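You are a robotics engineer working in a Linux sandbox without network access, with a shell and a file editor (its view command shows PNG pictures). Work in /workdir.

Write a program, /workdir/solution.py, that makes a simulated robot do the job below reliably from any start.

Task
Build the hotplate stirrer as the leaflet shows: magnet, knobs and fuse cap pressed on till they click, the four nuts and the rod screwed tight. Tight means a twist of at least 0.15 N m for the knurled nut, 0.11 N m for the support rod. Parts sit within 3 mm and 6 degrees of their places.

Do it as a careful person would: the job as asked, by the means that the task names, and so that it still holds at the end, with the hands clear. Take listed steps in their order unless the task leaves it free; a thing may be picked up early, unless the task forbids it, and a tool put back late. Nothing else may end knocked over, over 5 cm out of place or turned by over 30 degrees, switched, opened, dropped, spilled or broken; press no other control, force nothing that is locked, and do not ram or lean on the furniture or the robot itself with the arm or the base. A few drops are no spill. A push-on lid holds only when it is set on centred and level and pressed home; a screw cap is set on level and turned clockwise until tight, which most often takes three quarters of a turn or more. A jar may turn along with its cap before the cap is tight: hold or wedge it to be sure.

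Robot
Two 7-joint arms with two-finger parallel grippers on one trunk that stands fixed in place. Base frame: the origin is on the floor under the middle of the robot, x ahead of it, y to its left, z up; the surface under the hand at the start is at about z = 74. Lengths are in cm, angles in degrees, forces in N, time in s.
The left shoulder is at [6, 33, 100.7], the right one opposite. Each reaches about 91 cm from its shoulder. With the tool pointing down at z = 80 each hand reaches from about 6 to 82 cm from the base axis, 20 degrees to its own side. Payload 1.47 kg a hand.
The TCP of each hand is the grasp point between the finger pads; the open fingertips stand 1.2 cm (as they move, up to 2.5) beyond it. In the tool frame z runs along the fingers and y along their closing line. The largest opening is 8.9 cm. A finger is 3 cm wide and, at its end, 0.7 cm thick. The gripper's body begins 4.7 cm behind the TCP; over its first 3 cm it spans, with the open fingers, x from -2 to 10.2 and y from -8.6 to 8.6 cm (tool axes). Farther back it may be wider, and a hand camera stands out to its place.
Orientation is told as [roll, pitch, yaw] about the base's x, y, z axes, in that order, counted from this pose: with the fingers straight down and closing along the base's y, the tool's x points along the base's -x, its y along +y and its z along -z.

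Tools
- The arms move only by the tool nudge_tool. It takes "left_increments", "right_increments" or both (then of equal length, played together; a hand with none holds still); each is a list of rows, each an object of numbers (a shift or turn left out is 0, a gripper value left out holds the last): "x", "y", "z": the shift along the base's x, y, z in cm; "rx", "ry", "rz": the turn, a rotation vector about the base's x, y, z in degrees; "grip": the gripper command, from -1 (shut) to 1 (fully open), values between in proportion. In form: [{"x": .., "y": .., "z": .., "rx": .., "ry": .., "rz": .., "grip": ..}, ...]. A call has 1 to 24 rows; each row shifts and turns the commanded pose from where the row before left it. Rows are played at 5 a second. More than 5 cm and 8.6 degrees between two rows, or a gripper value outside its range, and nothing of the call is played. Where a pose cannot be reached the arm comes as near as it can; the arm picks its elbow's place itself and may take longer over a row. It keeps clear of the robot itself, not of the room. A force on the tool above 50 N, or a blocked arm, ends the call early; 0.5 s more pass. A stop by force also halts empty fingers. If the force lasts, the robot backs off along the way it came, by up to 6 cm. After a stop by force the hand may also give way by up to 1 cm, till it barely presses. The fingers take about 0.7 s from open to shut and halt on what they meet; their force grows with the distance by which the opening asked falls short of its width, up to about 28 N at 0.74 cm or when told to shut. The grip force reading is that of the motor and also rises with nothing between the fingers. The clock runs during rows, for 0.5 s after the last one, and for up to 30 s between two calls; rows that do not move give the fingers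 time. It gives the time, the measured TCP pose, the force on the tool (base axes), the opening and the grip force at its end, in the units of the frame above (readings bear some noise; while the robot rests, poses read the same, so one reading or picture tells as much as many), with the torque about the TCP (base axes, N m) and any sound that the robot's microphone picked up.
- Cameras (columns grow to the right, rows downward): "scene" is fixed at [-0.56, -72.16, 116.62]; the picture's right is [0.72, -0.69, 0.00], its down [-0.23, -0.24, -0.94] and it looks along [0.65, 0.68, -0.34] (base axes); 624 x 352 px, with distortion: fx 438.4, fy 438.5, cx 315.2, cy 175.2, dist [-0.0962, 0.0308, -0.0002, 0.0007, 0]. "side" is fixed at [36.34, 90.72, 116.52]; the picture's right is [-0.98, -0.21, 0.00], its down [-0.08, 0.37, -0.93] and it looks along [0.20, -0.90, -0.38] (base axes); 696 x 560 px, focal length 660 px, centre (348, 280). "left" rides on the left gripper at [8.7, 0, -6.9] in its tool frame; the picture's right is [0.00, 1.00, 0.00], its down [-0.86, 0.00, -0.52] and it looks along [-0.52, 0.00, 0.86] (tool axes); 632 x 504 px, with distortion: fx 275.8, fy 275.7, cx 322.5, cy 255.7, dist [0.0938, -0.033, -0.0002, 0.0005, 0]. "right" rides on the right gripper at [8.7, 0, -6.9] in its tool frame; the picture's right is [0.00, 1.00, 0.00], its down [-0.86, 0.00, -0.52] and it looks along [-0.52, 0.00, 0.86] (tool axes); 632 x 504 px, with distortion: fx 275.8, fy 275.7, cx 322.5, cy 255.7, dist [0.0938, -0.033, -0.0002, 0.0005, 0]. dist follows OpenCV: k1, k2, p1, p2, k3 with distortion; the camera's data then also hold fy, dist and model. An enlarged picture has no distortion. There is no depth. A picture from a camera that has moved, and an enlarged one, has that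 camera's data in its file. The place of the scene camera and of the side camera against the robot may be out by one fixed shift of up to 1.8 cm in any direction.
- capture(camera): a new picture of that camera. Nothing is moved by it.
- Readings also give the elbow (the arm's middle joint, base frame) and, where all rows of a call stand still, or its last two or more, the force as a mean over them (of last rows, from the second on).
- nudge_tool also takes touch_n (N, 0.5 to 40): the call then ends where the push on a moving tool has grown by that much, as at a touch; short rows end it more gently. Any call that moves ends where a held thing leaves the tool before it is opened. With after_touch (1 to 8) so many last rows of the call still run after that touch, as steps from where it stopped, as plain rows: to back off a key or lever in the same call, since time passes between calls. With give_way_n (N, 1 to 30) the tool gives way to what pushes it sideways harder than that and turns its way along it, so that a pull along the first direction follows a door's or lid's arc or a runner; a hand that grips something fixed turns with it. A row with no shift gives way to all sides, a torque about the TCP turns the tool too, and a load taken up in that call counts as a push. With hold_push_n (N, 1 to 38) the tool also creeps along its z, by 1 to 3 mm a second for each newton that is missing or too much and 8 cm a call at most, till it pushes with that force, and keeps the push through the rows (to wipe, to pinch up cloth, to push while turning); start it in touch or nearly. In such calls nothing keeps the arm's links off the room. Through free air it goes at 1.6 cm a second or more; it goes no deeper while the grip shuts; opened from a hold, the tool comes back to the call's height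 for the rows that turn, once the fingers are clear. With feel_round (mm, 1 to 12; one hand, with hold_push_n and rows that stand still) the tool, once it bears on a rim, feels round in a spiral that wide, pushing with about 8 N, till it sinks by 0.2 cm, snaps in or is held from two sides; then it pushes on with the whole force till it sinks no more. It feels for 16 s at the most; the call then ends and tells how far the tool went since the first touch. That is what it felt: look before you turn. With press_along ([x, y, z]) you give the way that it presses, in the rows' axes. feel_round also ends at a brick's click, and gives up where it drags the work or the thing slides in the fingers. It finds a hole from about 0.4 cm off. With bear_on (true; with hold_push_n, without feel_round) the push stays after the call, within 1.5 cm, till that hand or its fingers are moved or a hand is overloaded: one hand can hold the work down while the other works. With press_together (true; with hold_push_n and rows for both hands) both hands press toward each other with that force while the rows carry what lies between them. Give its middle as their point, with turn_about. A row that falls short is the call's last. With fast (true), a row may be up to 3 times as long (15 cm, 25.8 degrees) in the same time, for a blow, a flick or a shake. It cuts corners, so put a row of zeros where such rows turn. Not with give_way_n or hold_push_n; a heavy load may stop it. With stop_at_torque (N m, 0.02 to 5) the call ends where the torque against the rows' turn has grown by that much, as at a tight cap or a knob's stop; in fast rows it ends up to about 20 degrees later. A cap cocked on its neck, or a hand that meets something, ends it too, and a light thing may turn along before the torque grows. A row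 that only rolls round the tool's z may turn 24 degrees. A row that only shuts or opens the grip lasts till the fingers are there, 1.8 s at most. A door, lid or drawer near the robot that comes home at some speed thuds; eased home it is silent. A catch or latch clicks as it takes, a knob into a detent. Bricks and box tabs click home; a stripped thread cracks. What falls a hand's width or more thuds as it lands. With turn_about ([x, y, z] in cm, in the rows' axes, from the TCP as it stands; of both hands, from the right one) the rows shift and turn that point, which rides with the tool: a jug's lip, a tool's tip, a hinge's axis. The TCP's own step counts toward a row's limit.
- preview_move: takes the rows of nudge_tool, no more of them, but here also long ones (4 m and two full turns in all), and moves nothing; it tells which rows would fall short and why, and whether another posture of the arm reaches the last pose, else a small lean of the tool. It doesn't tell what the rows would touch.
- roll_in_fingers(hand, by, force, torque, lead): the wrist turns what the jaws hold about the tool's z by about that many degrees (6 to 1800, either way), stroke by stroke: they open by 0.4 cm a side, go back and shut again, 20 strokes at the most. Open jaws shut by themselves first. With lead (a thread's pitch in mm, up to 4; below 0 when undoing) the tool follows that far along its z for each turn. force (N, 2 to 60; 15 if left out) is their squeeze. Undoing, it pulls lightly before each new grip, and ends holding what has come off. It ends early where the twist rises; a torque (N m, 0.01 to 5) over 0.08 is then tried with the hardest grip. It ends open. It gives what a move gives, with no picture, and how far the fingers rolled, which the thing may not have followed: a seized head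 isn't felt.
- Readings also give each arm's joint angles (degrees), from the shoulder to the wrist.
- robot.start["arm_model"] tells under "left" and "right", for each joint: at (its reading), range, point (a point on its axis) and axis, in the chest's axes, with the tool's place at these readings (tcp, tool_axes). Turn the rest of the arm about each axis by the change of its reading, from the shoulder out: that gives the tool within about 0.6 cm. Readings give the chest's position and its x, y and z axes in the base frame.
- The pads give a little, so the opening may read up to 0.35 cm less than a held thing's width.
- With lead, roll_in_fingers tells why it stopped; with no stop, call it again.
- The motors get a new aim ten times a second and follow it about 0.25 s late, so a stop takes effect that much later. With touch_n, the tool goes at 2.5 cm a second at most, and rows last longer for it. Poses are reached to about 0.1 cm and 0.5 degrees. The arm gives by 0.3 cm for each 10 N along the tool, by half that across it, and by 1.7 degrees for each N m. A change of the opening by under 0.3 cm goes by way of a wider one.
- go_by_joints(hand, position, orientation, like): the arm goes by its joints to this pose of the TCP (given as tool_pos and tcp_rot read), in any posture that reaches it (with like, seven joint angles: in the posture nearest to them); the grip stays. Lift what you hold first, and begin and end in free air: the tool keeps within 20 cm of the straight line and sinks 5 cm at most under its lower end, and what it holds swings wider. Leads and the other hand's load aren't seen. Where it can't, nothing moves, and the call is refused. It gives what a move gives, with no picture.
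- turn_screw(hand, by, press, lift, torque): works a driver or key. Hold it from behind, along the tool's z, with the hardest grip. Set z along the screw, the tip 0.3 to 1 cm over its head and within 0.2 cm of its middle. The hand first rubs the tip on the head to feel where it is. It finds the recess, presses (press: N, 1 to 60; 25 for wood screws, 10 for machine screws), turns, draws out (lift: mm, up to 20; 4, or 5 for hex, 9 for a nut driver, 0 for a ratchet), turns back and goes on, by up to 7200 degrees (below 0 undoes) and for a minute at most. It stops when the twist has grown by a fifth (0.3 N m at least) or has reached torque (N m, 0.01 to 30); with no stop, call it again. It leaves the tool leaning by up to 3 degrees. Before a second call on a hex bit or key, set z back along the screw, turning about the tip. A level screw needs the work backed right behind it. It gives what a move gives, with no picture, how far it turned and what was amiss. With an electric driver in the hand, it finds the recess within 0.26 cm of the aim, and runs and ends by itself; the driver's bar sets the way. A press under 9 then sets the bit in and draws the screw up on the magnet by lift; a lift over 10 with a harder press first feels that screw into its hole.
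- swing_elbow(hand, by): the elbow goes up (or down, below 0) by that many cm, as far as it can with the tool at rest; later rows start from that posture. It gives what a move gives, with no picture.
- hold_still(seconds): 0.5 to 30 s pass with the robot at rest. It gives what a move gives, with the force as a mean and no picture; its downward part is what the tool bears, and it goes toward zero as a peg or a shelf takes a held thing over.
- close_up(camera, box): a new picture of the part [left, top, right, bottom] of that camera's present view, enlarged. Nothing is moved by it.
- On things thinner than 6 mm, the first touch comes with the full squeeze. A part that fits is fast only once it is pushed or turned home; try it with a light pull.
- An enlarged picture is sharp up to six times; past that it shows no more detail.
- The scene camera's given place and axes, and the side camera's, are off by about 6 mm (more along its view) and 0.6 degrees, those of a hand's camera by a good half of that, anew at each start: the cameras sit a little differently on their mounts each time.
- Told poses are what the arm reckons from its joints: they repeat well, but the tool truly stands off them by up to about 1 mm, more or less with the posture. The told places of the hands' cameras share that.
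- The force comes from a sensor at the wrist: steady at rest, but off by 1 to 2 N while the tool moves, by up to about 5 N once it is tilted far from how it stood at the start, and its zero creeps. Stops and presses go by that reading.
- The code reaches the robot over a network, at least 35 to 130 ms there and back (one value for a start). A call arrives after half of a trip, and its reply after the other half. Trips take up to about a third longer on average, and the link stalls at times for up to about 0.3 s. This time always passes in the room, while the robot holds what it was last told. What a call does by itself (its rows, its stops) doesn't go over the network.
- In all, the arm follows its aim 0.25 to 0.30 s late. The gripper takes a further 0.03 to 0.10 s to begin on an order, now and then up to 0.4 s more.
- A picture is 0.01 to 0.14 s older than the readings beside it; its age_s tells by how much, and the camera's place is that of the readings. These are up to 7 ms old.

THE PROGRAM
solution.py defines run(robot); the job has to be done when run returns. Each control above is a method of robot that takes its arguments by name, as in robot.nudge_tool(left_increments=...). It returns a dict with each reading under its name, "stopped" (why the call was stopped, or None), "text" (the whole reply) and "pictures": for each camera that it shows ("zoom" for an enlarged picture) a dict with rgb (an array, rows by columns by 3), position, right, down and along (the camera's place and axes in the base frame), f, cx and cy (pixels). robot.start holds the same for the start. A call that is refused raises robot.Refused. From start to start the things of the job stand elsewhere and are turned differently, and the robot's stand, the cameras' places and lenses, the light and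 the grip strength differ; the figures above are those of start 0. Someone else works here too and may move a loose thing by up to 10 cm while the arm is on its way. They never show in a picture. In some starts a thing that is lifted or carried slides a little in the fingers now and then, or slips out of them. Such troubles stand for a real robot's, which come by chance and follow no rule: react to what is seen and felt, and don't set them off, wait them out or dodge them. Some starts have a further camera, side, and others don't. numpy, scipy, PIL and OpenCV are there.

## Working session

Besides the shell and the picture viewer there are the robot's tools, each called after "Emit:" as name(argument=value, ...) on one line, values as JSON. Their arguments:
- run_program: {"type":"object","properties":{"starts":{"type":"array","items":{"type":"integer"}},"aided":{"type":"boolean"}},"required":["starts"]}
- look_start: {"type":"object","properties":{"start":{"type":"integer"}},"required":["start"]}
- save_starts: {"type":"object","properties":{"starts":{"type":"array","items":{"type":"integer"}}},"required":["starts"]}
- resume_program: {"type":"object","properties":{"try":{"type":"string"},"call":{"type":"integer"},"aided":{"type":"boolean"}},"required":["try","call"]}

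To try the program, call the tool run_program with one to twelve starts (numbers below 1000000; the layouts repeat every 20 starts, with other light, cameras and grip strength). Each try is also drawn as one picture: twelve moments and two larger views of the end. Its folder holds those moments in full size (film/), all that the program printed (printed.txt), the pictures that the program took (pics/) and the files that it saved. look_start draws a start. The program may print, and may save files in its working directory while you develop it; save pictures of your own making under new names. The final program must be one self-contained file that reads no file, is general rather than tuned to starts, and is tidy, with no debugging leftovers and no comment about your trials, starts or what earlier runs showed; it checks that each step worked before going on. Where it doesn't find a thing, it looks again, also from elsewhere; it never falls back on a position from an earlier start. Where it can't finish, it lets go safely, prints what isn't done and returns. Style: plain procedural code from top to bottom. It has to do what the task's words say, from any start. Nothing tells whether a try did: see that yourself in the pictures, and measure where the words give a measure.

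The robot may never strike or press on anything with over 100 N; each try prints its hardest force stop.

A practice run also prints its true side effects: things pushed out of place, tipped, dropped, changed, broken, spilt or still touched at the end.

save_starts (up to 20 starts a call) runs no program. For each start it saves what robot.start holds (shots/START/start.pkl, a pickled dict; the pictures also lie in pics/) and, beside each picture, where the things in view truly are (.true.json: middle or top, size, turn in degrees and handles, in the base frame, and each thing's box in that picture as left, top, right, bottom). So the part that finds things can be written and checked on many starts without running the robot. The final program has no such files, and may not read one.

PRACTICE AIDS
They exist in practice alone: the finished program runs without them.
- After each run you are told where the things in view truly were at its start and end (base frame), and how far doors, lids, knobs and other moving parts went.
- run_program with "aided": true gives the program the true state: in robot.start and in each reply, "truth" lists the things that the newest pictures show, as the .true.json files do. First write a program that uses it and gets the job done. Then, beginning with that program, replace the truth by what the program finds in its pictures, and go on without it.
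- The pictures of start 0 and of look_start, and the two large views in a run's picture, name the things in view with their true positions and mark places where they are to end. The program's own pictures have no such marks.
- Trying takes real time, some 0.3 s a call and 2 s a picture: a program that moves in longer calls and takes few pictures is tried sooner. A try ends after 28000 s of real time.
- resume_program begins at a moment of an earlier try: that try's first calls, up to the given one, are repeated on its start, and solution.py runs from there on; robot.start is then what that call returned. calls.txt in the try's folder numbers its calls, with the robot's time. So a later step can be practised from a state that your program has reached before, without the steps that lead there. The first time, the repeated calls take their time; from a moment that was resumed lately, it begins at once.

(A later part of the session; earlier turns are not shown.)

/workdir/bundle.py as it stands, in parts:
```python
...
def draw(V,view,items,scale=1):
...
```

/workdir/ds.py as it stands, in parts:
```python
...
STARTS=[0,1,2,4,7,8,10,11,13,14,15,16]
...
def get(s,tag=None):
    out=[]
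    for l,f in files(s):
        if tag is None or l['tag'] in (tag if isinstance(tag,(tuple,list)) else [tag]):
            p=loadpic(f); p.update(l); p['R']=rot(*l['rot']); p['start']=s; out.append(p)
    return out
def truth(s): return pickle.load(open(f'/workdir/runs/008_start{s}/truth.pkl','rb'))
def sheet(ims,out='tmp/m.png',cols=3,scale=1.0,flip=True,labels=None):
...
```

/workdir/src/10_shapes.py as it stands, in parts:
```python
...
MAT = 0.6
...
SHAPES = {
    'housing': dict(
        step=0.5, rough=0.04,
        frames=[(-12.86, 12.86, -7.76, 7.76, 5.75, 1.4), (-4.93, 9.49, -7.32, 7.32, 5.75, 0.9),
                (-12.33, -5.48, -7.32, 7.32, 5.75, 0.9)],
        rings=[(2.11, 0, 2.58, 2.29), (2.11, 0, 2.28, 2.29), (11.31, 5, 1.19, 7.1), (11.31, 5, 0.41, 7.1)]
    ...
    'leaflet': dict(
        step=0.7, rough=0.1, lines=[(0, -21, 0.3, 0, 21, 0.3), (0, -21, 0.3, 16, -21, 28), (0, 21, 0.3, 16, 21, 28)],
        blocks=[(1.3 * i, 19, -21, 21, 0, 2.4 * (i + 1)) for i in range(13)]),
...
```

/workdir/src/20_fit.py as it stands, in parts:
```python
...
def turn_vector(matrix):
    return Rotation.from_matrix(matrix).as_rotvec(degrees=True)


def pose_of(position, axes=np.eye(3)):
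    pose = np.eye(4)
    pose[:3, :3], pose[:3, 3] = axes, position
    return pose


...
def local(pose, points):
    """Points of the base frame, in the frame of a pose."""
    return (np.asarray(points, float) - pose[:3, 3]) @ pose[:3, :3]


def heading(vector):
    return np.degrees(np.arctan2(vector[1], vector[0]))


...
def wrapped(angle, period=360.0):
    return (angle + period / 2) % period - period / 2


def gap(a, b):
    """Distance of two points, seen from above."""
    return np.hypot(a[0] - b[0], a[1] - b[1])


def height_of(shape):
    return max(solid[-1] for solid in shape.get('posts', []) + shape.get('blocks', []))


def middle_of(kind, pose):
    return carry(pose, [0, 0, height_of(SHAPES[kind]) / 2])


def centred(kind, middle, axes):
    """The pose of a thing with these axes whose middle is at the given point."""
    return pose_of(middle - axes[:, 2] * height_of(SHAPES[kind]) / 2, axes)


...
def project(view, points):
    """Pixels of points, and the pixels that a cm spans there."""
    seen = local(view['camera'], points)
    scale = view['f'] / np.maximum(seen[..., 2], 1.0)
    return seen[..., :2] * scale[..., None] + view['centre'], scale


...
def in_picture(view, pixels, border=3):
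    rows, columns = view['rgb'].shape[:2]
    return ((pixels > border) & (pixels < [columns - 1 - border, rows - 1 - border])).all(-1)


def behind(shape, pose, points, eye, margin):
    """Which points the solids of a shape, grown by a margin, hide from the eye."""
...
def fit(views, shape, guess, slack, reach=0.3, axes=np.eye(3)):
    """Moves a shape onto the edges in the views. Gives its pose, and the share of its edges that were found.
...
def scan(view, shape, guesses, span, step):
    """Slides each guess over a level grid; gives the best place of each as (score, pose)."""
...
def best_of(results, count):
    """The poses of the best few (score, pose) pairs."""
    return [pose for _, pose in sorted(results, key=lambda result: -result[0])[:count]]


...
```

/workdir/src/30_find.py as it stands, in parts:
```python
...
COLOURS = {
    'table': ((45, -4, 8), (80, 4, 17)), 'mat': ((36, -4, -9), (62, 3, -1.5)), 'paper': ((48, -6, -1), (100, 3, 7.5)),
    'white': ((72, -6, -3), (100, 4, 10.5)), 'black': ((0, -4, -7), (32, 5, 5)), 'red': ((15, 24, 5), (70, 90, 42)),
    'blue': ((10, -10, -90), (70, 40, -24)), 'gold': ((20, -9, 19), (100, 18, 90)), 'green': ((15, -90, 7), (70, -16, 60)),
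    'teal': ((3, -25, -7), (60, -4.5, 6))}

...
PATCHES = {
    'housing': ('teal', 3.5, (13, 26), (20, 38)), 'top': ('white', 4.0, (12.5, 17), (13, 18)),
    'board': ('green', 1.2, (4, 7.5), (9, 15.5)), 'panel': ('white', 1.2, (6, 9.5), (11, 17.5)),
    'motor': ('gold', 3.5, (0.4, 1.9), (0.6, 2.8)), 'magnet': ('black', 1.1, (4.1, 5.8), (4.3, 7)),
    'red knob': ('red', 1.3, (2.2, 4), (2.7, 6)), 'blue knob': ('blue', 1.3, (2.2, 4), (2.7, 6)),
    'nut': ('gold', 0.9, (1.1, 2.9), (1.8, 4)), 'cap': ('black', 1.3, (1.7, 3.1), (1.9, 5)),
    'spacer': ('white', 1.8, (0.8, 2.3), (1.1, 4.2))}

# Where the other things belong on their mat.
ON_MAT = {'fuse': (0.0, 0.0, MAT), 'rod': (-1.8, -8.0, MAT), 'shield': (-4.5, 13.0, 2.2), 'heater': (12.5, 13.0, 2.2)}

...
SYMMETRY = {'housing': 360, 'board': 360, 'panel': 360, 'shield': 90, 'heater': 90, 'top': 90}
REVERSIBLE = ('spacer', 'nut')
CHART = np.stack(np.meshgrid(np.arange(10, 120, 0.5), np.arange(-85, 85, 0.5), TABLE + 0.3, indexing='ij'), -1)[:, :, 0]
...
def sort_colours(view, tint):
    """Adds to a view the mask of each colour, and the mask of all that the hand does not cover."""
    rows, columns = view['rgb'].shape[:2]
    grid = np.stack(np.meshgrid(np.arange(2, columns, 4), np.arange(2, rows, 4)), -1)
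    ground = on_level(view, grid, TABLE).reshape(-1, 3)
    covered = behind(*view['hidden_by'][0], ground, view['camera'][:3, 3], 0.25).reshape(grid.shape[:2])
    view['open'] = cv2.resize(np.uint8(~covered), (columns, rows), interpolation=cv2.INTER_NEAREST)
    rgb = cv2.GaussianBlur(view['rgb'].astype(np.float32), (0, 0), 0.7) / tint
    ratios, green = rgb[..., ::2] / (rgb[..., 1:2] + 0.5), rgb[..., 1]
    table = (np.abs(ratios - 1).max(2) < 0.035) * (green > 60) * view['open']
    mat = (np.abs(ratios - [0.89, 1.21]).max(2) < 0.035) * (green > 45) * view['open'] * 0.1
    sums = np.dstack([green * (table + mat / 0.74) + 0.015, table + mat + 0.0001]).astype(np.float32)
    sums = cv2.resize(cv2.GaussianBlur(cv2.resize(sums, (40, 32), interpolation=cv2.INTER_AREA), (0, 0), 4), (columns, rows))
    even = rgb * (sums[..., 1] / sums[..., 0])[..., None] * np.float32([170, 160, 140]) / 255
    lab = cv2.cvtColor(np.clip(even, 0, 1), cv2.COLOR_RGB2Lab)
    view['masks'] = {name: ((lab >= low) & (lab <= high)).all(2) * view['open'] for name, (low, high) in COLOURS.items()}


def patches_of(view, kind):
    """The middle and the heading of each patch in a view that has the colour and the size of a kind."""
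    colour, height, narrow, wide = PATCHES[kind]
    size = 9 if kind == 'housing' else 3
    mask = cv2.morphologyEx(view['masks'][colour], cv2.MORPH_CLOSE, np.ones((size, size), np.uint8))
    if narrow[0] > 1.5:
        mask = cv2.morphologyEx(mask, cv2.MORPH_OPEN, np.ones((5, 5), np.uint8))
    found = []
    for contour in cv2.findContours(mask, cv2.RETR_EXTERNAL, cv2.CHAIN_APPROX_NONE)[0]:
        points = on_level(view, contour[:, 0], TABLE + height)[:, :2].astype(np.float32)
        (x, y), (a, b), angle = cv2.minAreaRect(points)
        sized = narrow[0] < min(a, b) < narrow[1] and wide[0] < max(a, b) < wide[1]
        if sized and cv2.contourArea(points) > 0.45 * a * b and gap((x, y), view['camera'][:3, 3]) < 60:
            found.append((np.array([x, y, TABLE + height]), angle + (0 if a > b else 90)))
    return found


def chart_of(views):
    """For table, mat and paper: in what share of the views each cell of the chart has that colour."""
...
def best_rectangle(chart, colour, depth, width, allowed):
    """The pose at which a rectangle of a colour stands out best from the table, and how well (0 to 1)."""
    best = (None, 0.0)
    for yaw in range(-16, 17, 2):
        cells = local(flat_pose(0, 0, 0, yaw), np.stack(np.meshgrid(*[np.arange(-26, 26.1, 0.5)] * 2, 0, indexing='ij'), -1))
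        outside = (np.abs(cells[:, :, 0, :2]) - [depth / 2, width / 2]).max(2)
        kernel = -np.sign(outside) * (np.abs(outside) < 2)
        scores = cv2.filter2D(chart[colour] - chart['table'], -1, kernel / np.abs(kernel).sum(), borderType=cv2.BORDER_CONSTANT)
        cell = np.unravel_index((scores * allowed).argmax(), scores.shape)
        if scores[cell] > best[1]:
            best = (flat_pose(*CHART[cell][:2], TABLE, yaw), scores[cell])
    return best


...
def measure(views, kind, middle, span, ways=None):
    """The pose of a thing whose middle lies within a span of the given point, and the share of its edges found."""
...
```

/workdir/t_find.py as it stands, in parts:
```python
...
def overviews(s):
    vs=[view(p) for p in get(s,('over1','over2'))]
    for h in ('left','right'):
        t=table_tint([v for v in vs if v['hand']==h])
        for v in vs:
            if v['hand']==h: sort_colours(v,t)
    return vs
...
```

View /workdir/tmp/m.png

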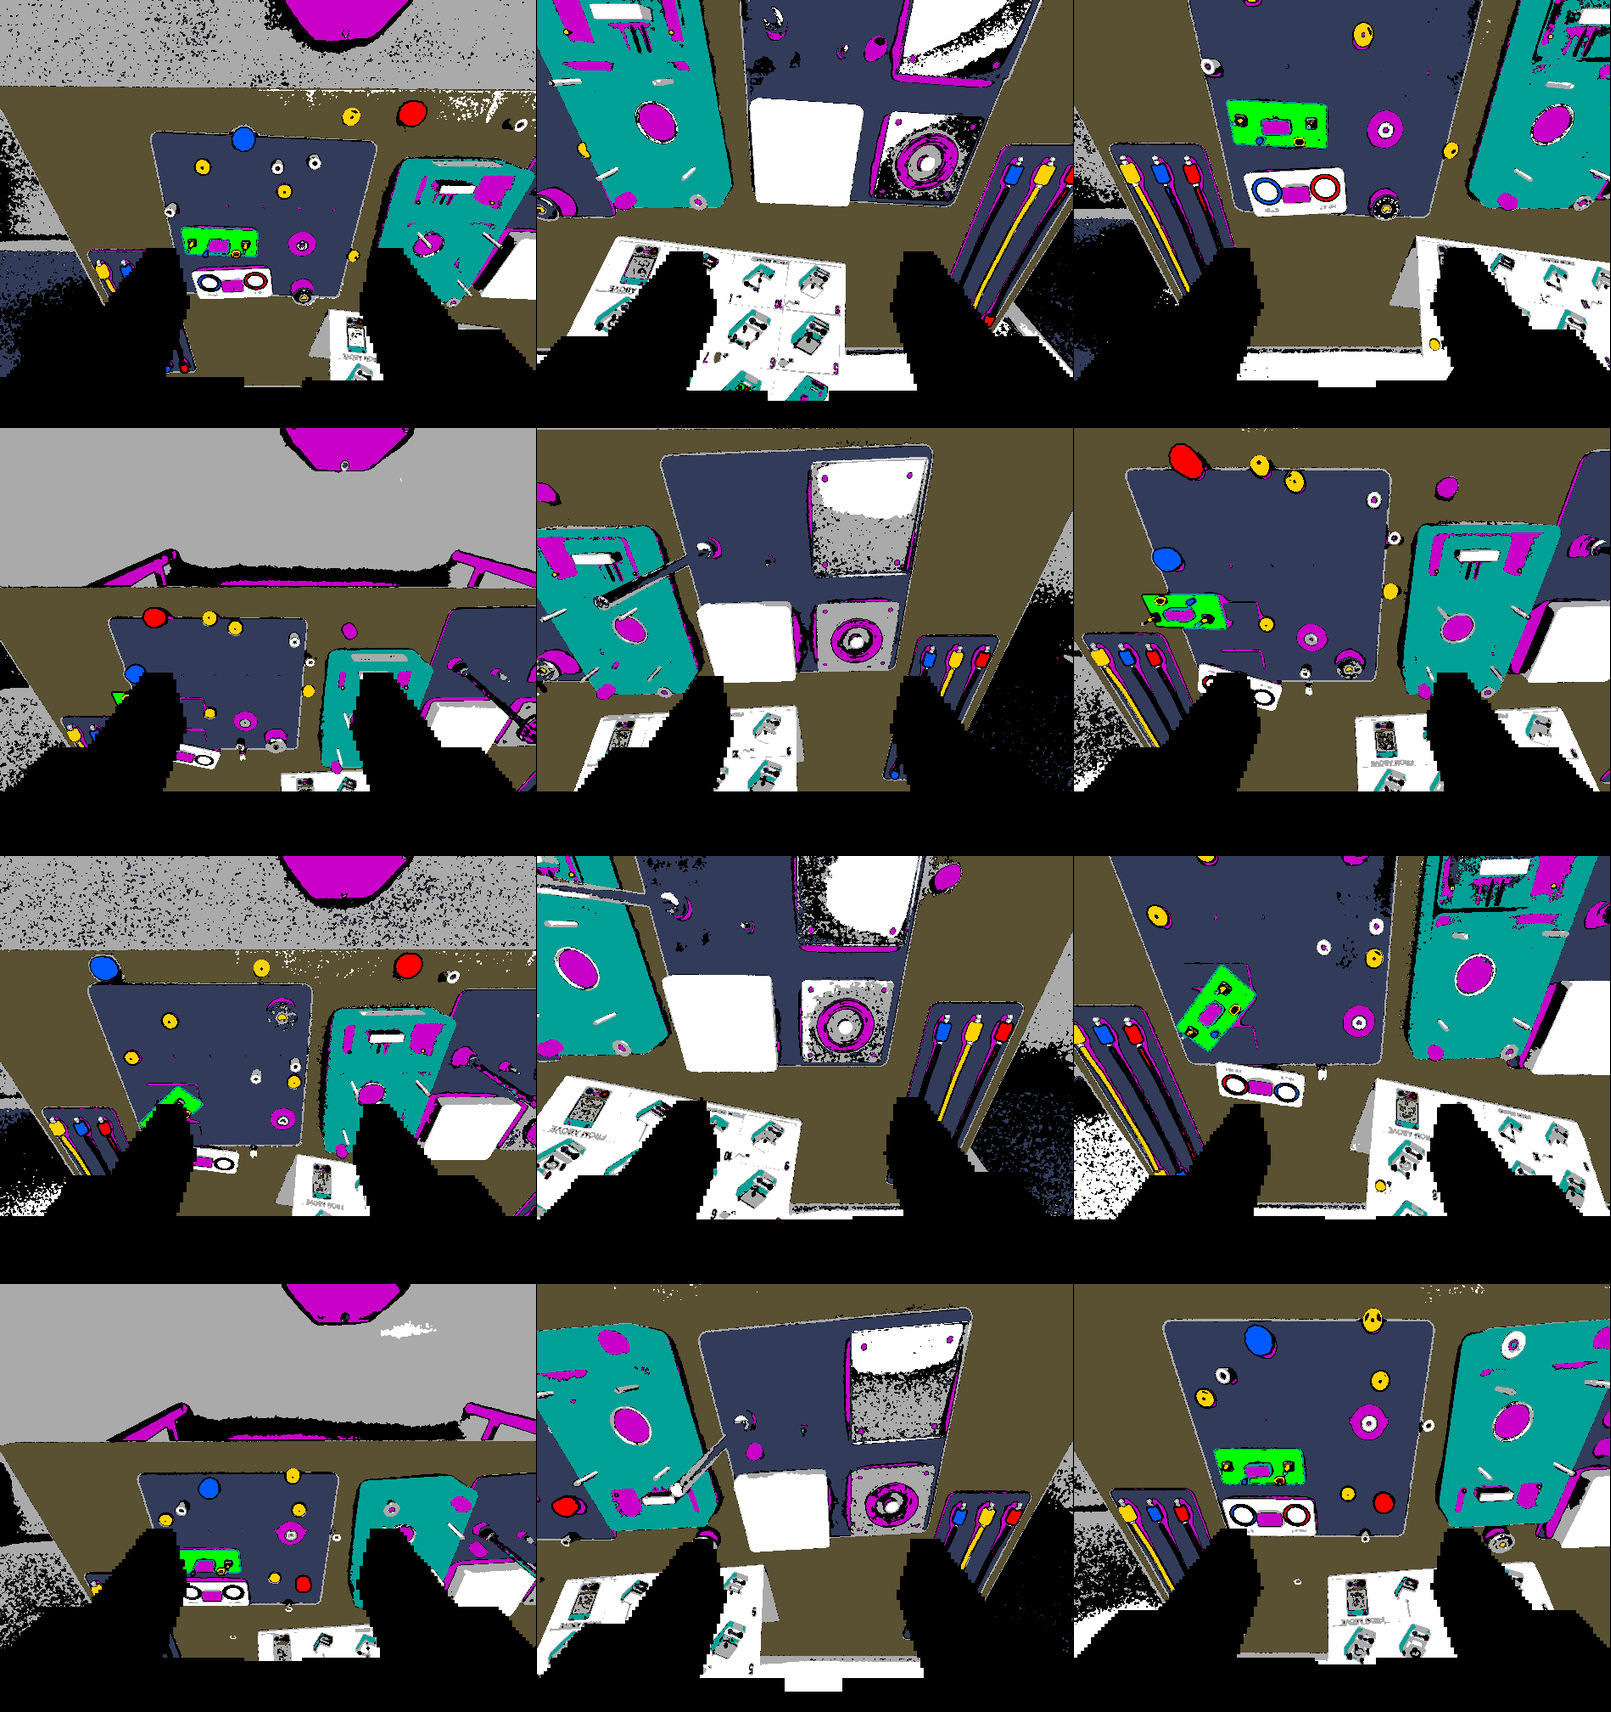

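```bash
cd /workdir; python - <<'E'
s=open('src/30_find.py').read()
s=s.replace("""    'motor': ('gold', 3.5, (0.4, 1.9), (0.6, 2.8)), 'magnet': ('black', 1.1, (4.1, 5.8), (4.3, 7)),""","""    'magnet': ('black', 1.1, (4.1, 5.8), (4.3, 7)),""")
s=s.replace("'spacer': ('white', 1.8,","'spacer': ('bright', 1.8,")
s=s.replace("""    'teal': ((3, -25, -7), (60, -4.5, 6))}""","""    'teal': ((3, -25, -7), (60, -4.5, 6)), 'bright': ((69, -6, 1), (100, 4, 11))}""")
s=s.replace("""for name, (low, high) in COLOURS.items()}
""","""for name, (low, high) in COLOURS.items()}
    view['masks']['bright'] &= lab[..., 0] > cv2.medianBlur(np.uint8(lab[..., 0]), 31) + 7
""")
s=s.replace("""    if narrow[0] > 1.5:
        mask = cv2.morphologyEx(mask, cv2.MORPH_OPEN, np.ones((5, 5), np.uint8))
    found = []
    for contour in cv2.findContours(mask, cv2.RETR_EXTERNAL, cv2.CHAIN_APPROX_NONE)[0]:
""","""    cv2.drawContours(mask, cv2.findContours(mask, cv2.RETR_EXTERNAL, cv2.CHAIN_APPROX_NONE)[0], -1, 1, -1)
    mask = cv2.morphologyEx(mask, cv2.MORPH_OPEN, np.ones((5, 5) if narrow[0] > 1.5 else (3, 3), np.uint8))
    found = []
    for contour in cv2.findContours(mask, cv2.RETR_EXTERNAL, cv2.CHAIN_APPROX_NONE)[0]:
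""")
s=s.replace("""            found.append((np.array([x, y, TABLE + height]), angle + (0 if a > b else 90)))
    return found
""","""            found.append(np.array([x, y, TABLE + height]))
    return found


def outlines_of(view, kind):
    \"\"\"The middles of the places in a view where the edges of a round kind, standing upright, fit best.\"\"\"
    places = CHART[::12, ::12].reshape(-1, 3)
    places = [place for place in places[in_picture(view, project(view, places)[0], -20)] if gap(place, view['camera'][:3, 3]) < 55]
    best = best_of(scan(view, SHAPES[kind], [pose_of(place) for place in places], 3.1, 0.2), 8)
    return [middle_of(kind, pose) for pose in best]
""")
s=s.replace('"""The middle and the heading of each patch','"""The middle of each patch')
s+='''

def covered(things, view, point, margin=0.15):
    """Whether a known thing other than a mat stands at a point, or in front of it."""
    eye = view['camera'][:3, 3]
    beyond = point + (point - eye) * 0.9 / np.linalg.norm(point - eye)
    return any(behind(dict(blocks=[bounds_of(SHAPES[thing['kind']])]) if thing['kind'] in SYMMETRY else SHAPES[thing['kind']],
                      thing['pose'], [beyond], eye, margin)[0] for thing in things if not thing['kind'].endswith('mat'))


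def showing(views, point, count):
    """The few views that show a point largest."""
    def size(view):
        pixel, scale = project(view, point)
        shown = in_picture(view, pixel, 2 * scale) and view['open'][int(pixel[1]), int(pixel[0])]
        return -scale * shown
    return [view for view in sorted(views, key=size)[:count] if size(view) < 0]


def sightings(views, kind, things):
    """Where things of a kind seem to be, apart from the known things; the likeliest first."""
    groups = []
    for view in views:
        for middle in patches_of(view, kind) if kind in PATCHES else outlines_of(view, kind):
            if not covered(things, view, middle):
                group = next((group for group in groups if gap(group[0][1], middle) < PATCHES.get(kind, PATCHES['magnet'])[3][0] / 2 + 0.8), None)
                if group is None:
                    groups.append(group := [])
                group.append((project(view, middle)[1] ** 2, middle))
    results = []
    for group in groups:
        weights, middles = zip(*group)
        middle = np.average(middles, 0, weights)
        seen_in = showing(views, middle, 2)
        if kind in SYMMETRY or kind in ('motor', 'magnet'):
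            pose, support = measure(seen_in, kind, middle, 3.0 if kind == 'housing' else 1.5) if seen_in else (None, 0)
            if support > 0.45:
                results.append((support, pose))
        else:
            results.append((sum(weights) / sum(project(view, middle)[1] ** 2 for view in seen_in or views), centred(kind, middle - [0, 0, 0.3], np.eye(3))))
    return sorted(results, key=lambda result: -result[0])
'''
open('src/30_find.py','w').write(s)
s=open('src/20_fit.py').read()
s=s.replace('''def height_of(shape):
    return max(solid[-1] for solid in shape.get('posts', []) + shape.get('blocks', []))
''','''def bounds_of(shape):
    """The block that holds all the solids of a shape."""
    solids = np.array(shape.get('blocks', []) + [(x - r, x + r, y - r, y + r, z0, z1) for x, y, r, z0, z1 in shape.get('posts', [])])
    return np.where([1, 0, 1, 0, 1, 0], solids.min(0), solids.max(0))


def height_of(shape):
    return bounds_of(shape)[5]
''')
open('src/20_fit.py','w').write(s)
E
cat > t_find2.py <<'E'
from t_find import *
NAME={'housing':'hotplate housing','top':'white top plate','board':'circuit board','panel':'control panel','motor':'stirrer motor','magnet':'ring magnet','red knob':'red knob','blue knob':'blue knob','cap':'fuse cap','spacer':'ceramic spacer','nut':'nut','shield':'heat shield','heater':'heater plate','fuse':'fuse'}
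def furniture(vs):
    ch=chart_of(vs); out=[]; X,Y=CHART[...,0],CHART[...,1]
    for kind,col,d,w,al,off in (('plates mat','mat',32.8,32.8,(Y>5)&(X>35),0),('parts mat','mat',32.8,32.8,(Y<-5)&(X>35),0),('tray','mat',42.6,14,(Y>35)&(X>55),0),('tray','mat',42.6,14,(Y<-35)&(X>55),0),('leaflet','paper',12,42,(abs(Y)<25)&(X>60),-6)):
        pose,sc=best_rectangle(ch,col,d,w,al); pose=pose@pose_of([off,0,0])
        p2,su=fit(vs,SHAPES[kind],pose,[1.5,1.5,.03,.05,.05 if kind!='leaflet' else 5,3],1.0)
        print('   ',kind,pose[:2,3],'%.2f'%sc,(p2[:2,3]-pose[:2,3]),turn_vector(p2[:3,:3]),'%.2f'%su); out.append(dict(kind=kind,pose=p2))
    return out,ch
if __name__=='__main__':
  ims=[]
  for s in map(int,sys.argv[1:]):
    print('start',s); vs=overviews(s); th,ch=furniture(vs); T=truth(s); m=th[0]['pose']
    for k in ('fuse','shield','heater','white top plate'):
        t=[t for t in T if k in t['name'] and 'cap' not in t['name']][0]; print('   ',k,local(m,t['centre'])[:2],end='')
    print()
    ims+=[draw(V,vs[i],[(SHAPES[t['kind']],t['pose']) for t in th]) for i in (2,3)]
  sheet(ims[:6],cols=2,flip=False)
E
time python t_find2.py 4 7 10 13 0 11
```

```text
start 4
    plates mat [46.5 25. ] 0.54 [-0.2 -0.1] [-0.01 -0.02  0.78] 0.58
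    parts mat [ 45.  -31.5] 0.56 [-0.16  0.4 ] [-0.01 -0.02 -0.07] 0.56
    tray [73.  52.5] 0.68 [-0.21  0.02] [-0.   -0.    0.01] 0.77
    tray [ 73.  -58.5] 0.59 [-0.24  0.33] [-0.   -0.    0.14] 0.87
    leaflet [70.03 -3.13] 0.44 [0.05 0.24] [-0.06 -0.96  5.51] 1.00
    fuse [-3.96 -4.45]    shield [-8.39  8.52]    heater [8.62 8.48]    white top plate [ 8.58 -8.52]
start 7
    plates mat [62.5 20.5] 0.53 [0.16 0.  ] [-0.01 -0.    1.82] 0.49
    parts mat [ 65. -36.] 0.55 [0.11 0.02] [-0.   -0.04 -0.17] 0.72
    tray [93.  47.5] 0.59 [-0.51 -0.21] [-0.   -0.    0.09] 0.88
    tray [ 92.5 -64. ] 0.37 [0.03 0.25] [-0.   -0.   -0.41] 0.84
    leaflet [90.01 -2.42] 0.43 [0.19 0.2 ] [-0.09 -2.49  4.14] 0.90
    fuse [-4.01 -4.58]    shield [-8.5   8.47]    heater [8.51 8.43]    white top plate [ 8.47 -8.58]
start 10
    plates mat [56. 19.] 0.52 [-0.41  0.1 ] [-0.02  0.   -0.52] 0.45
    parts mat [ 55. -36.] 0.69 [-0.15  0.07] [-0.02 -0.01  0.01] 0.76
    tray [83.  47.5] 0.62 [-0.1  -0.36] [-0.   -0.01 -0.44] 0.84
    tray [ 82.5 -63.5] 0.55 [0.1  0.03] [ 0.   -0.   -0.12] 0.83
    leaflet [79.68  0.95] 0.43 [ 0.05 -0.62] [  0.22  -1.79 -14.2 ] 0.93
    fuse [-3.85 -4.63]    shield [-8.47  8.32]    heater [8.53 8.38]    white top plate [ 8.69 -8.62]
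start 13
    plates mat [64.5 26. ] 0.51 [-0.1  -0.32] [ 0.02 -0.02  4.2 ] 0.52
    parts mat [ 65. -31.] 0.66 [-0.07  0.05] [-0.01  0.01  0.02] 0.62
    tray [92.5 52.5] 0.58 [-0.12 -0.5 ] [-0. -0. -0.] 1.00
    tray [ 92.5 -58.5] 0.47 [-0.13  0.44] [-0.    0.    1.29] 0.87
    leaflet [90.03 -8.63] 0.43 [0.32 0.09] [0.03 0.36 5.85] 0.96
    fuse [-3.94 -4.41]    shield [-8.49  8.66]    heater [8.55 8.61]    white top plate [ 8.61 -8.34]
start 0
    plates mat [54.  30.5] 0.56 [-0.02 -0.25] [ 0.01 -0.02 -3.35] 0.51
    parts mat [ 56.5 -27. ] 0.69 [ 0.05 -0.06] [-0.03  0.   -2.06] 0.54
    tray [82.5 57.5] 0.59 [ 0.09 -0.05] [-0.    0.   -0.02] 0.97
    tray [ 82.5 -53.5] 0.66 [0.   0.36] [0. 0. 0.] 0.97
    leaflet [81.09  8.54] 0.42 [-0.01 -0.44] [ 0.05 -0.67 -9.12] 1.00
    fuse [-3.73 -4.37]    shield [-8.29  8.58]    heater [8.73 8.68]    white top plate [ 8.73 -8.35]
start 11
    plates mat [50. 35.] 0.59 [-0.21 -0.01] [ 0.02 -0.02  0.08] 0.63
    parts mat [ 50. -21.] 0.62 [-0.13  0.06] [-0.04 -0.02 -0.42] 0.60
    tray [77.5 62.5] 0.59 [-0.27 -0.44] [ 0.   -0.   -0.06] 0.98
    tray [ 78.  -48.5] 0.66 [-0.35  0.19] [-0.    0.   -0.15] 0.80
    leaflet [107.5 -24.5] 0.46 [ 0.55 -0.6 ] [ 0.    0.18 -0.35] 0.73
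    fuse [-3.8  -4.48]    shield [-8.28  8.52]    heater [8.72 8.5 ]    white top plate [ 8.7 -8.5]
real	0m10.907s
user	0m10.725s
sys	0m0.236s
```

View /workdir/tmp/m.png

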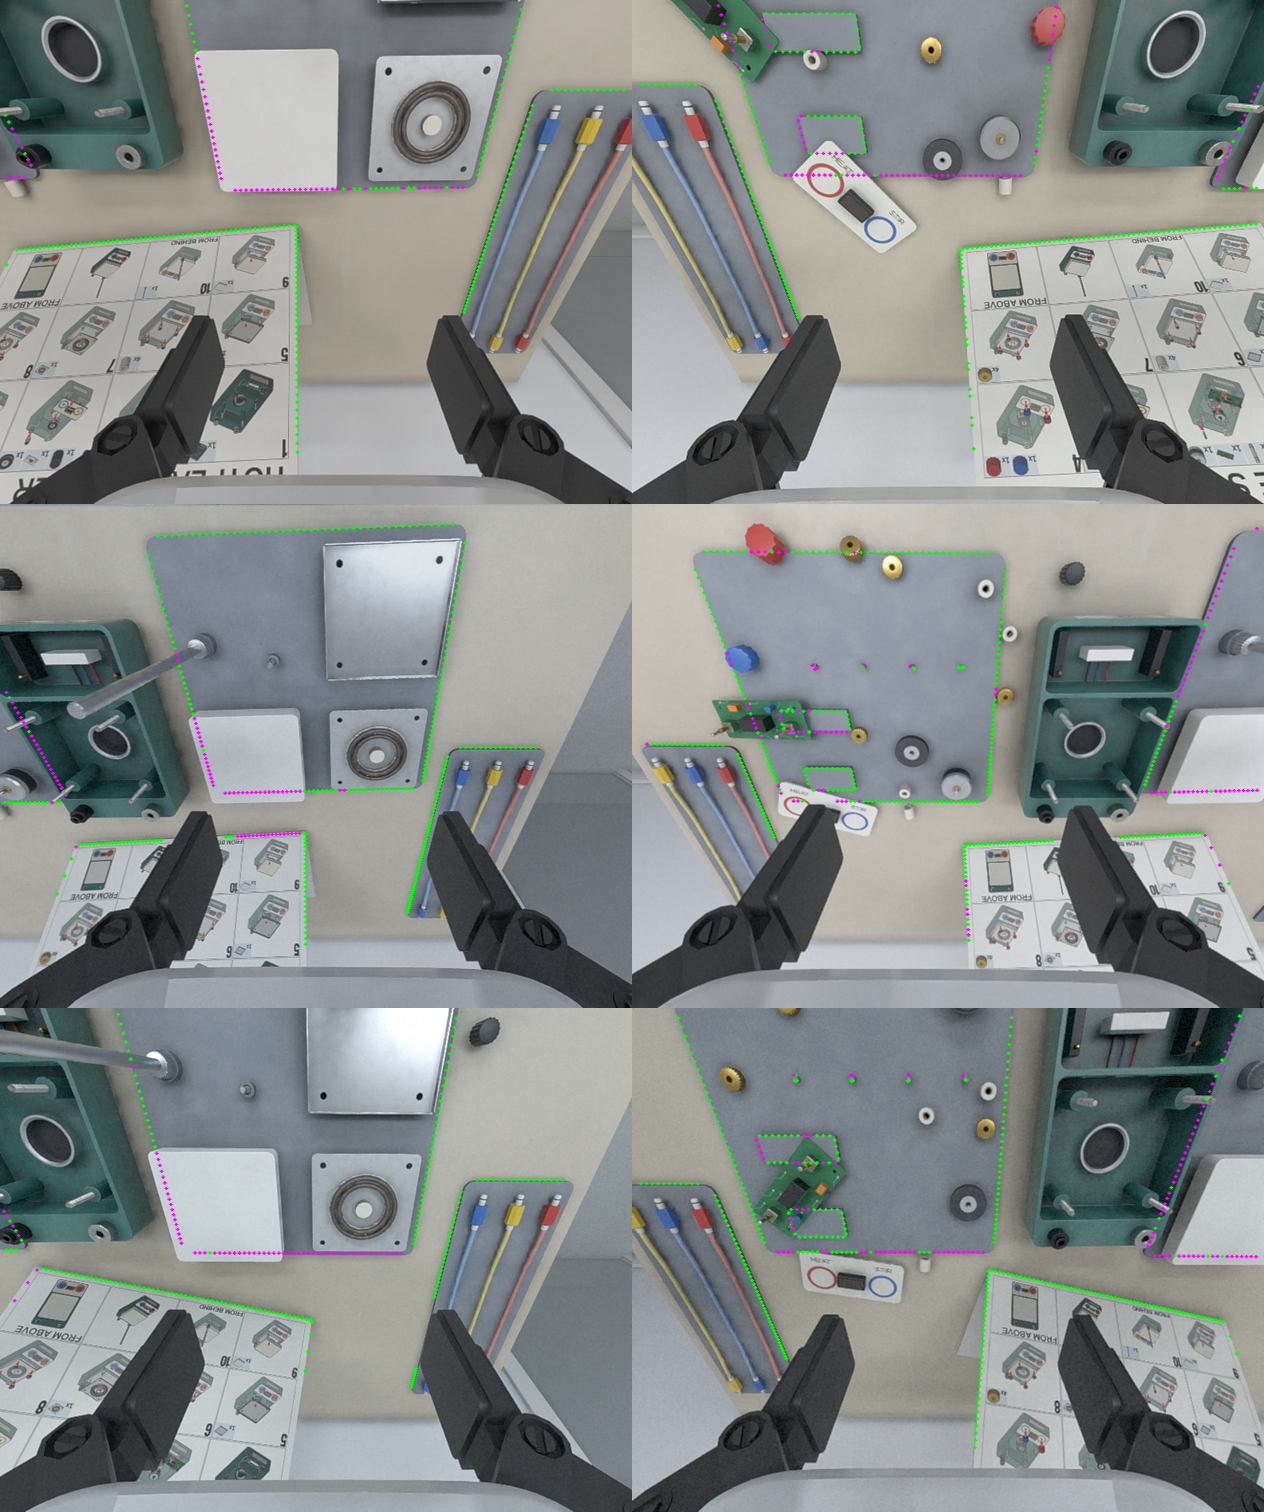

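```bash
cd /workdir; ls runs/011_start0/pics | tail -5; ls runs/011_start0/film runs/007_start0/pics; python - <<'E'
from PIL import Image
import glob
f=sorted(glob.glob('/workdir/runs/011_start0/film/*'))[-1]; g=sorted(glob.glob('/workdir/runs/007_start0/pics/*.png'))
ims=[Image.open(x).convert('RGB') for x in [f,g[-1],g[-5]]]
W=Image.new('RGB',(sum(i.width for i in ims),max(i.height for i in ims))); x=0
for i in ims: W.paste(i,(x,0)); x+=i.width
W.save('/workdir/tmp/m.png'); print(f,W.size)
E
```

```text
227_zoom.png
232_zoom.json
232_zoom.png
233_zoom.json
233_zoom.png
runs/007_start0/pics:
034_zoom.json
034_zoom.png
037_zoom.json
037_zoom.png
038_zoom.json
038_zoom.png
041_zoom.json
041_zoom.png
042_zoom.json
042_zoom.png
044_zoom.json
044_zoom.png
045_zoom.json
045_zoom.png
049_zoom.json
049_zoom.png
050_zoom.json
050_zoom.png
054_right.json
054_right.png
055_zoom.json
055_zoom.png
056_zoom.json
056_zoom.png

runs/011_start0/film:
00_96s.png
01_109s.png
02_115s.png
03_130s.png
04_145s.png
05_155s.png
06_174s.png
07_184s.png
08_204s.png
09_228s.png
10_240s.png
11_264s.png
/workdir/runs/011_start0/film/11_264s.png (2032, 560)
```

View /workdir/tmp/m.png

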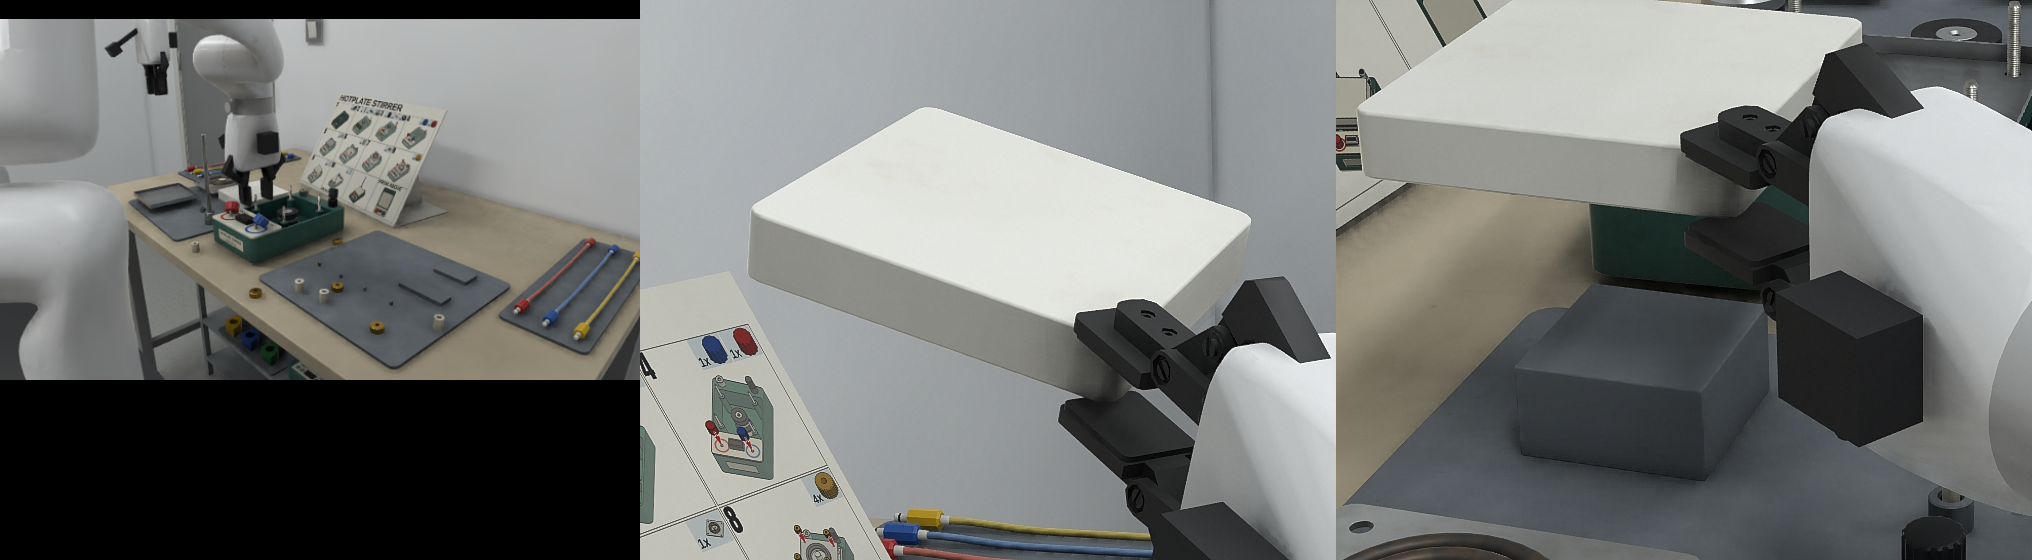

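```bash
cd /workdir; python - <<'E'
s=open('src/10_shapes.py').read()
s=s.replace("16.4","16.5")
s=s.replace("""        blocks=[(-16.5, 16.5, -16.5, 16.5, 0, MAT)]),""","""        posts=[(-4, -4.5, 0.77, MAT, 1.76), (-5.8, -12.5, 1.28, MAT, 1.9)],
        blocks=[(-16.5, 16.5, -16.5, 16.5, 0, MAT), (-12, -5, 5, 12, 0, 2.2), (5, 12, 5, 12, 0, 2.2), (5, 12, -12, -5, 0, 4.1)]),""")
s=s.replace("(0, -21, 0.3, 16, -21, 28), (0, 21, 0.3, 16, 21, 28)","(0, -21, 0.3, 15.4, -21, 28), (0, 21, 0.3, 15.4, 21, 28)")
open('src/10_shapes.py','w').write(s)
s=open('src/30_find.py').read()
s=s.replace("""ON_MAT = {'fuse': (0.0, 0.0, MAT), 'rod': (-1.8, -8.0, MAT), 'shield': (-4.5, 13.0, 2.2), 'heater': (12.5, 13.0, 2.2)}""",
"""ON_MAT = {'top': (8.5, -8.5, 2.2), 'shield': (-8.5, 8.5, 2.2), 'heater': (8.5, 8.5, 2.2), 'rod': (-5.8, -12.5, MAT),
          'fuse': (-4.0, -4.5, MAT)}""")
s=s.replace(""" 'top': ('white', 4.0, (12.5, 17), (13, 18)),""","")
s=s.replace("range(-16, 17, 2)","range(-20, 21, 2)")
i=s.index("def sightings")
s=s[:i]+'''def hints_of(view, kind, things):
    """The points in a view at which the middle of a thing of a kind may lie."""
    if kind in PATCHES:
        hints = patches_of(view, kind)
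    elif kind in ON_MAT:
        mats = [thing['pose'] for thing in things if thing['kind'] == 'plates mat']
        hints = [middle_of(kind, mat @ pose_of(ON_MAT[kind])) for mat in mats]
    else:
        hints = outlines_of(view, kind)
    return [hint for hint in hints if kind in ON_MAT or not covered(things, view, hint)]


def sightings(views, kind, things):
    """The poses at which things of a kind seem to be, apart from the known things; the likeliest first."""
    radius = bounds_of(SHAPES[kind])[1]
    groups = []
    for view in views:
        for hint in hints_of(view, kind, things):
            group = next((group for group in groups if gap(group[0][1], hint) < radius + 0.8), None)
            if group is None:
                groups.append(group := [])
            group.append((project(view, hint)[1] ** 2, hint))
    results = []
    for group in groups:
        weights, hints = zip(*group)
        middle = np.average(hints, 0, weights)
        seen_in = showing(views, middle, 3)
        if not seen_in:
            continue
        if radius > 2 or kind == 'rod':
            pose, merit = measure(seen_in, kind, middle, 3.0 if kind == 'housing' else 1.5)
        else:
            pose = centred(kind, middle, np.eye(3))
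            merit = sum(weights) / sum(project(view, middle)[1] ** 2 for view in seen_in)
        if merit > 0.3:
            results.append((merit, pose))
    return sorted(results, key=lambda result: -result[0])


def find_furniture(views, chart):
    """The mats, the trays and the leaflet, as far as the views show them."""
    x, y = CHART[..., 0], CHART[..., 1]
    things = []
    for kind, colour, depth, width, allowed in (
            ('plates mat', 'mat', 33, 33, (x > 35) & (y > 5)), ('parts mat', 'mat', 33, 33, (x > 35) & (y < -5)),
            ('tray', 'mat', 42.6, 14, (x > 55) & (y > 35)), ('tray', 'mat', 42.6, 14, (x > 55) & (y < -35)),
            ('leaflet', 'paper', 12, 42, (x > 60) & (x < 104) & (np.abs(y) < 25))):
        pose, contrast = best_rectangle(chart, colour, depth, width, allowed)
        if contrast > 0.25:
            pose = pose @ pose_of([-depth / 2 if kind == 'leaflet' else 0, 0, 0])
            things.append(dict(kind=kind, pose=fit(views, SHAPES[kind], pose, [1.5, 1.5, 0.01, 0.01, 0.01, 3], 1.0)[0]))
    return things
'''
open('src/30_find.py','w').write(s)
E
cat > t_find2.py <<'E'
from t_find import *
NAME={'housing':'hotplate housing','top':'white top plate','board':'circuit board','panel':'control panel','motor':'stirrer motor','magnet':'ring magnet','red knob':'red knob','blue knob':'blue knob','cap':'fuse cap','spacer':'ceramic spacer','nut':'nut','shield':'heat shield','heater':'heater plate','fuse':'fuse','rod':'rod'}
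def world(s,vs,T,verbose=True):
    th=find_furniture(vs,chart_of(vs)); hb=[v['hidden_by'][:1] for v in vs]
    if len(th)<5: print('FURN',[t['kind'] for t in th])
    for k in ('housing','top','shield','heater','rod','fuse','board','panel','magnet','motor','red knob','blue knob','nut','cap','spacer'):
        t0=time.time(); R=sightings(vs,k,th); tt=[t for t in T if t['name']==NAME[k]]; o=[]; hit=set()
        for m,p in R:
            c=middle_of(k,p); d=[gap(c,t['centre']) for t in tt]
            if d and min(d)<2:
                t=tt[int(np.argmin(d))]; hit.add(id(t)); e=wrapped(heading(p[:3,0])-t['yaw']-90,SYMMETRY[k]) if k in SYMMETRY else 0
                o.append('%.2f/%.1f'%(m,min(d))+('/YAW%.0f'%e if abs(e)>2 else '')+('/DZ%.1f'%(c[2]-t['centre'][2]) if k in SYMMETRY and abs(c[2]-t['centre'][2])>.4 else ''))
            else: o.append('%.2f'%m+('' if k in('nut','rod') and len(o)<4 else '?(%.0f,%.0f)'%tuple(c[:2])))
        o+=['MISS(%.0f,%.0f)'%tuple(t['centre'][:2]) for t in tt if id(t) not in hit]
        if verbose: print(k[:4]+':',' '.join(o[:9]),end=' | ')
        th+=[dict(kind=k,pose=p) for m,p in R[:4 if k in REVERSIBLE else 1]]
    if verbose: print()
    return th
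if __name__=='__main__':
  W={}
  for s in list(map(int,sys.argv[1:])) or STARTS:
    t0=time.time(); print('start',s,end=' '); W[s]=world(s,overviews(s),truth(s)); print('  %.0fs'%(time.time()-t0))
  pickle.dump(W,open('tmp/world_%d.pkl'%s,'wb'))
E
export OMP_NUM_THREADS=1 OPENBLAS_NUM_THREADS=1; python t_find2.py 0 1 2 4 7 8 > tmp/a.txt & python t_find2.py 10 11 13 14 15 16 > tmp/b.txt; wait; cat tmp/a.txt tmp/b.txt
```

```text
start 0 hous: 0.83/0.1 | top: 0.84/0.1 | shie: 0.84/0.0 | heat: 0.80/0.0 | rod: 0.92 | fuse: 1.97/0.2 | boar: 0.89/0.2 | pane: 0.98/0.1 | magn: 0.90/0.1 | moto: 0.70/0.1 0.46?(59,-20) 0.45?(41,-29) 0.40?(36,-6) | red : 1.00/0.1 | blue: 1.00/0.2 | nut: 2.02 1.00 1.00 0.61 | cap: 0.65/0.3 | spac: 1.00/0.5 1.00/0.0 1.00/0.2 1.00/0.2 | 
  22s
start 1 hous: 0.75/0.1 | top: 0.98/0.2 | shie: 0.79/0.2 | heat: 0.75/0.2 | rod: 0.80 | fuse: 2.00/0.2 | boar: 0.79/0.1 | pane: 0.81/0.2 | magn: 0.87/0.3 | moto: 0.58/0.3 0.49?(88,-31) 0.36?(46,-22) | red : 1.00/0.0 | blue: 1.00/0.2 | nut: 1.93 1.23 1.00 1.00 | cap: 1.00/0.2 | spac: 1.24/0.7 1.22/0.4 1.00/0.2 1.00/0.4 | 
  22s
start 2 hous: 0.64/0.1 | top: 0.94/0.2 | shie: 0.71/0.2 | heat: 0.80/0.4 | rod: 0.80 | fuse: 2.03/0.5 | boar: 0.90/0.2 | pane: 0.97/0.1 | magn: 0.68/0.1 | moto: 0.59/0.1 0.47?(74,-22) 0.36?(76,46) | red : 1.00/0.2 | blue: 0.43/0.3 | nut: 1.00 1.00 1.00 0.63 | cap: MISS(89,28) | spac: 1.45/0.2 1.00/0.5 1.00/0.3 1.00/0.3 | 
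  21s
start 4 hous: 0.80/0.1 | top: 1.00/0.1 | shie: 0.86/0.0 | heat: 0.84/0.0 | rod: 0.85 | fuse: 5.95/0.1 | boar: 0.98/0.2 | pane: 0.93/0.2 | magn: 0.86/0.1 | moto: 0.68?(88,46) 0.65/0.1 0.53?(69,-35) 0.53?(60,-26) 0.39?(69,-3) | red : 0.74/0.1 | blue: 1.00/0.2 | nut: 1.00 1.00 1.00 0.51 | cap: 1.00/0.1 | spac: 1.17/0.4 1.00/0.4 1.00/0.4 1.00/0.3 | 
  23s
start 7 hous: 0.78/0.2 | top: 0.92/0.1 | shie: 0.79/0.1 | heat: 0.81/0.0 | rod: 0.86 | fuse: 1.47/0.1 | boar: 0.96/0.3 | pane: MISS(83,-46) | magn: 0.92/0.3 | moto: 0.65/0.3 0.60?(84,-40) 0.48?(73,-54) 0.48?(72,-31) 0.45?(41,-15) 0.40?(51,-22) 0.33?(64,-0) 0.32?(62,39) | red : 1.00/0.2 | blue: 1.00/0.4 | nut: 1.00 1.00 1.00 0.63 | cap: 1.46/0.3 1.00?(84,-46) | spac: 1.00/0.5 1.00/0.2 1.00?(85,-42) 0.72/1.0 0.72/0.1 | 
  25s
start 8 hous: 0.80/0.1 | top: 0.93/0.1 | shie: 0.63/0.1 | heat: 0.80/0.1 | rod: 0.78 | fuse: 1.99/0.0 | boar: 0.88/0.1 | pane: 0.82/0.1 | magn: 0.93/0.0 | moto: 0.64/0.0 0.45?(76,-17) 0.37?(65,44) 0.36?(51,-23) | red : 1.00/0.2 | blue: 1.00/0.2 | nut: 1.37 1.00 1.00 0.72 | cap: 1.00/0.3 | spac: 3.91/0.1 1.00/0.4 0.71/0.7 MISS(75,8) | 
  25s
start 10 hous: 0.69/0.0 | top: 0.90/0.1 | shie: 0.78/0.2 | heat: 0.85/0.2 | rod: 0.80 | fuse: 1.46/0.1 | boar: 0.95/0.1 | pane: 0.93/0.1 | magn: 0.78/0.0 | moto: 0.78/0.5 0.62?(78,-42) 0.49?(36,-48) 0.47?(79,-36) 0.45?(64,-24) 0.39?(36,-28) 0.38?(47,37) 0.38?(76,-3) 0.33?(36,-7) | red : 1.00/0.2 | blue: 1.00/0.2 | nut: 1.00 1.00 1.00 0.72 | cap: 1.00/0.3 | spac: 1.00/0.2 1.00/0.2 1.00/0.1 0.71/0.4 0.40?(78,-38) | 
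  24s
start 11 hous: 0.75/0.1 | top: 0.98/0.1 | shie: 0.78/0.1 | heat: 0.71/0.1 | rod: 0.86 | fuse: 5.79/0.1 | boar: 0.94/0.1 | pane: 0.93/0.1 | magn: 0.86/0.3 | moto: 0.69/0.1 0.48?(76,-31) 0.30?(37,0) | red : 2.03/0.1 | blue: 1.00/0.1 | nut: 1.00 1.00 1.00 1.00 | cap: 1.00/0.2 | spac: 1.46/0.4 1.00/0.3 1.00/0.1 1.00/0.1 | 
  23s
start 13 hous: 0.79/0.1 | top: 0.99/0.1 | shie: 0.77/0.1 | heat: 0.77/0.1 | rod: 0.81 | fuse: 2.00/0.1 | boar: 0.91/0.0 | pane: 0.95/0.1 | magn: 0.82/0.1 | moto: 0.67/0.2 0.46?(61,-22) | red : 1.00/0.2 | blue: 1.00/0.2 | nut: 1.00 1.00 1.00 0.72 | cap: 0.73/0.2 | spac: 1.00/0.4 0.61/0.0 0.38/0.6 MISS(92,-35) | 
  24s
start 14 hous: 0.69/0.1 | top: 0.87/0.1 | shie: 0.86/0.1 | heat: 0.78/0.1 | rod: 0.87 | fuse: 1.98/0.2 | boar: 0.87/0.1 | pane: 0.93/0.1/DZ-0.5 | magn: 0.82/0.2 | moto: 0.66?(40,-38) 0.63/0.2 0.41?(36,11) 0.40?(40,-17) 0.37?(94,45) 0.36?(76,4) 0.34?(67,43) | red : 1.00/0.2 | blue: 0.61/0.2 | nut: 1.41 1.00 1.00 0.99 | cap: 1.00/0.1 | spac: 1.00/0.4 1.00/0.2 1.00/0.4 0.73/0.3 | 
  25s
start 15 hous: 0.70/0.0 | top: 0.82/0.1 | shie: 0.69/0.1 | heat: 0.75/0.1 | rod: 0.84 | fuse: 2.02/0.2 | boar: 0.89/0.2 | pane: 0.82/0.1 | magn: 0.70/0.1 | moto: 0.58/0.1 0.52?(42,-5) 0.50?(42,-4) 0.31?(41,7) | red : 0.61/0.1 | blue: 1.00/0.2 | nut: 1.44 1.00 1.00 0.72 | cap: 1.00/0.2 | spac: 1.00/0.4 1.00/0.6 1.00/0.1 1.00/0.1 | 
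  25s
start 16 hous: 0.82/0.2 | top: 0.89/0.1 | shie: 0.69/0.3/DZ-0.7 | heat: 0.79/0.2 | rod: 0.83 | fuse: 2.07/0.4 | boar: 0.91/0.1 | pane: 0.90/0.1 | magn: 0.72/0.2 | moto: 0.72/0.3 0.44?(40,26) 0.42?(51,-21) | red : 1.23/0.2 | blue: 0.64/0.8 | nut: 1.00 1.00 1.00 0.63 | cap: 1.00/0.2 | spac: 1.00/0.2 1.00/0.1 1.00?(83,-1) 1.00/0.2 0.86/0.4 | 
  26s
```

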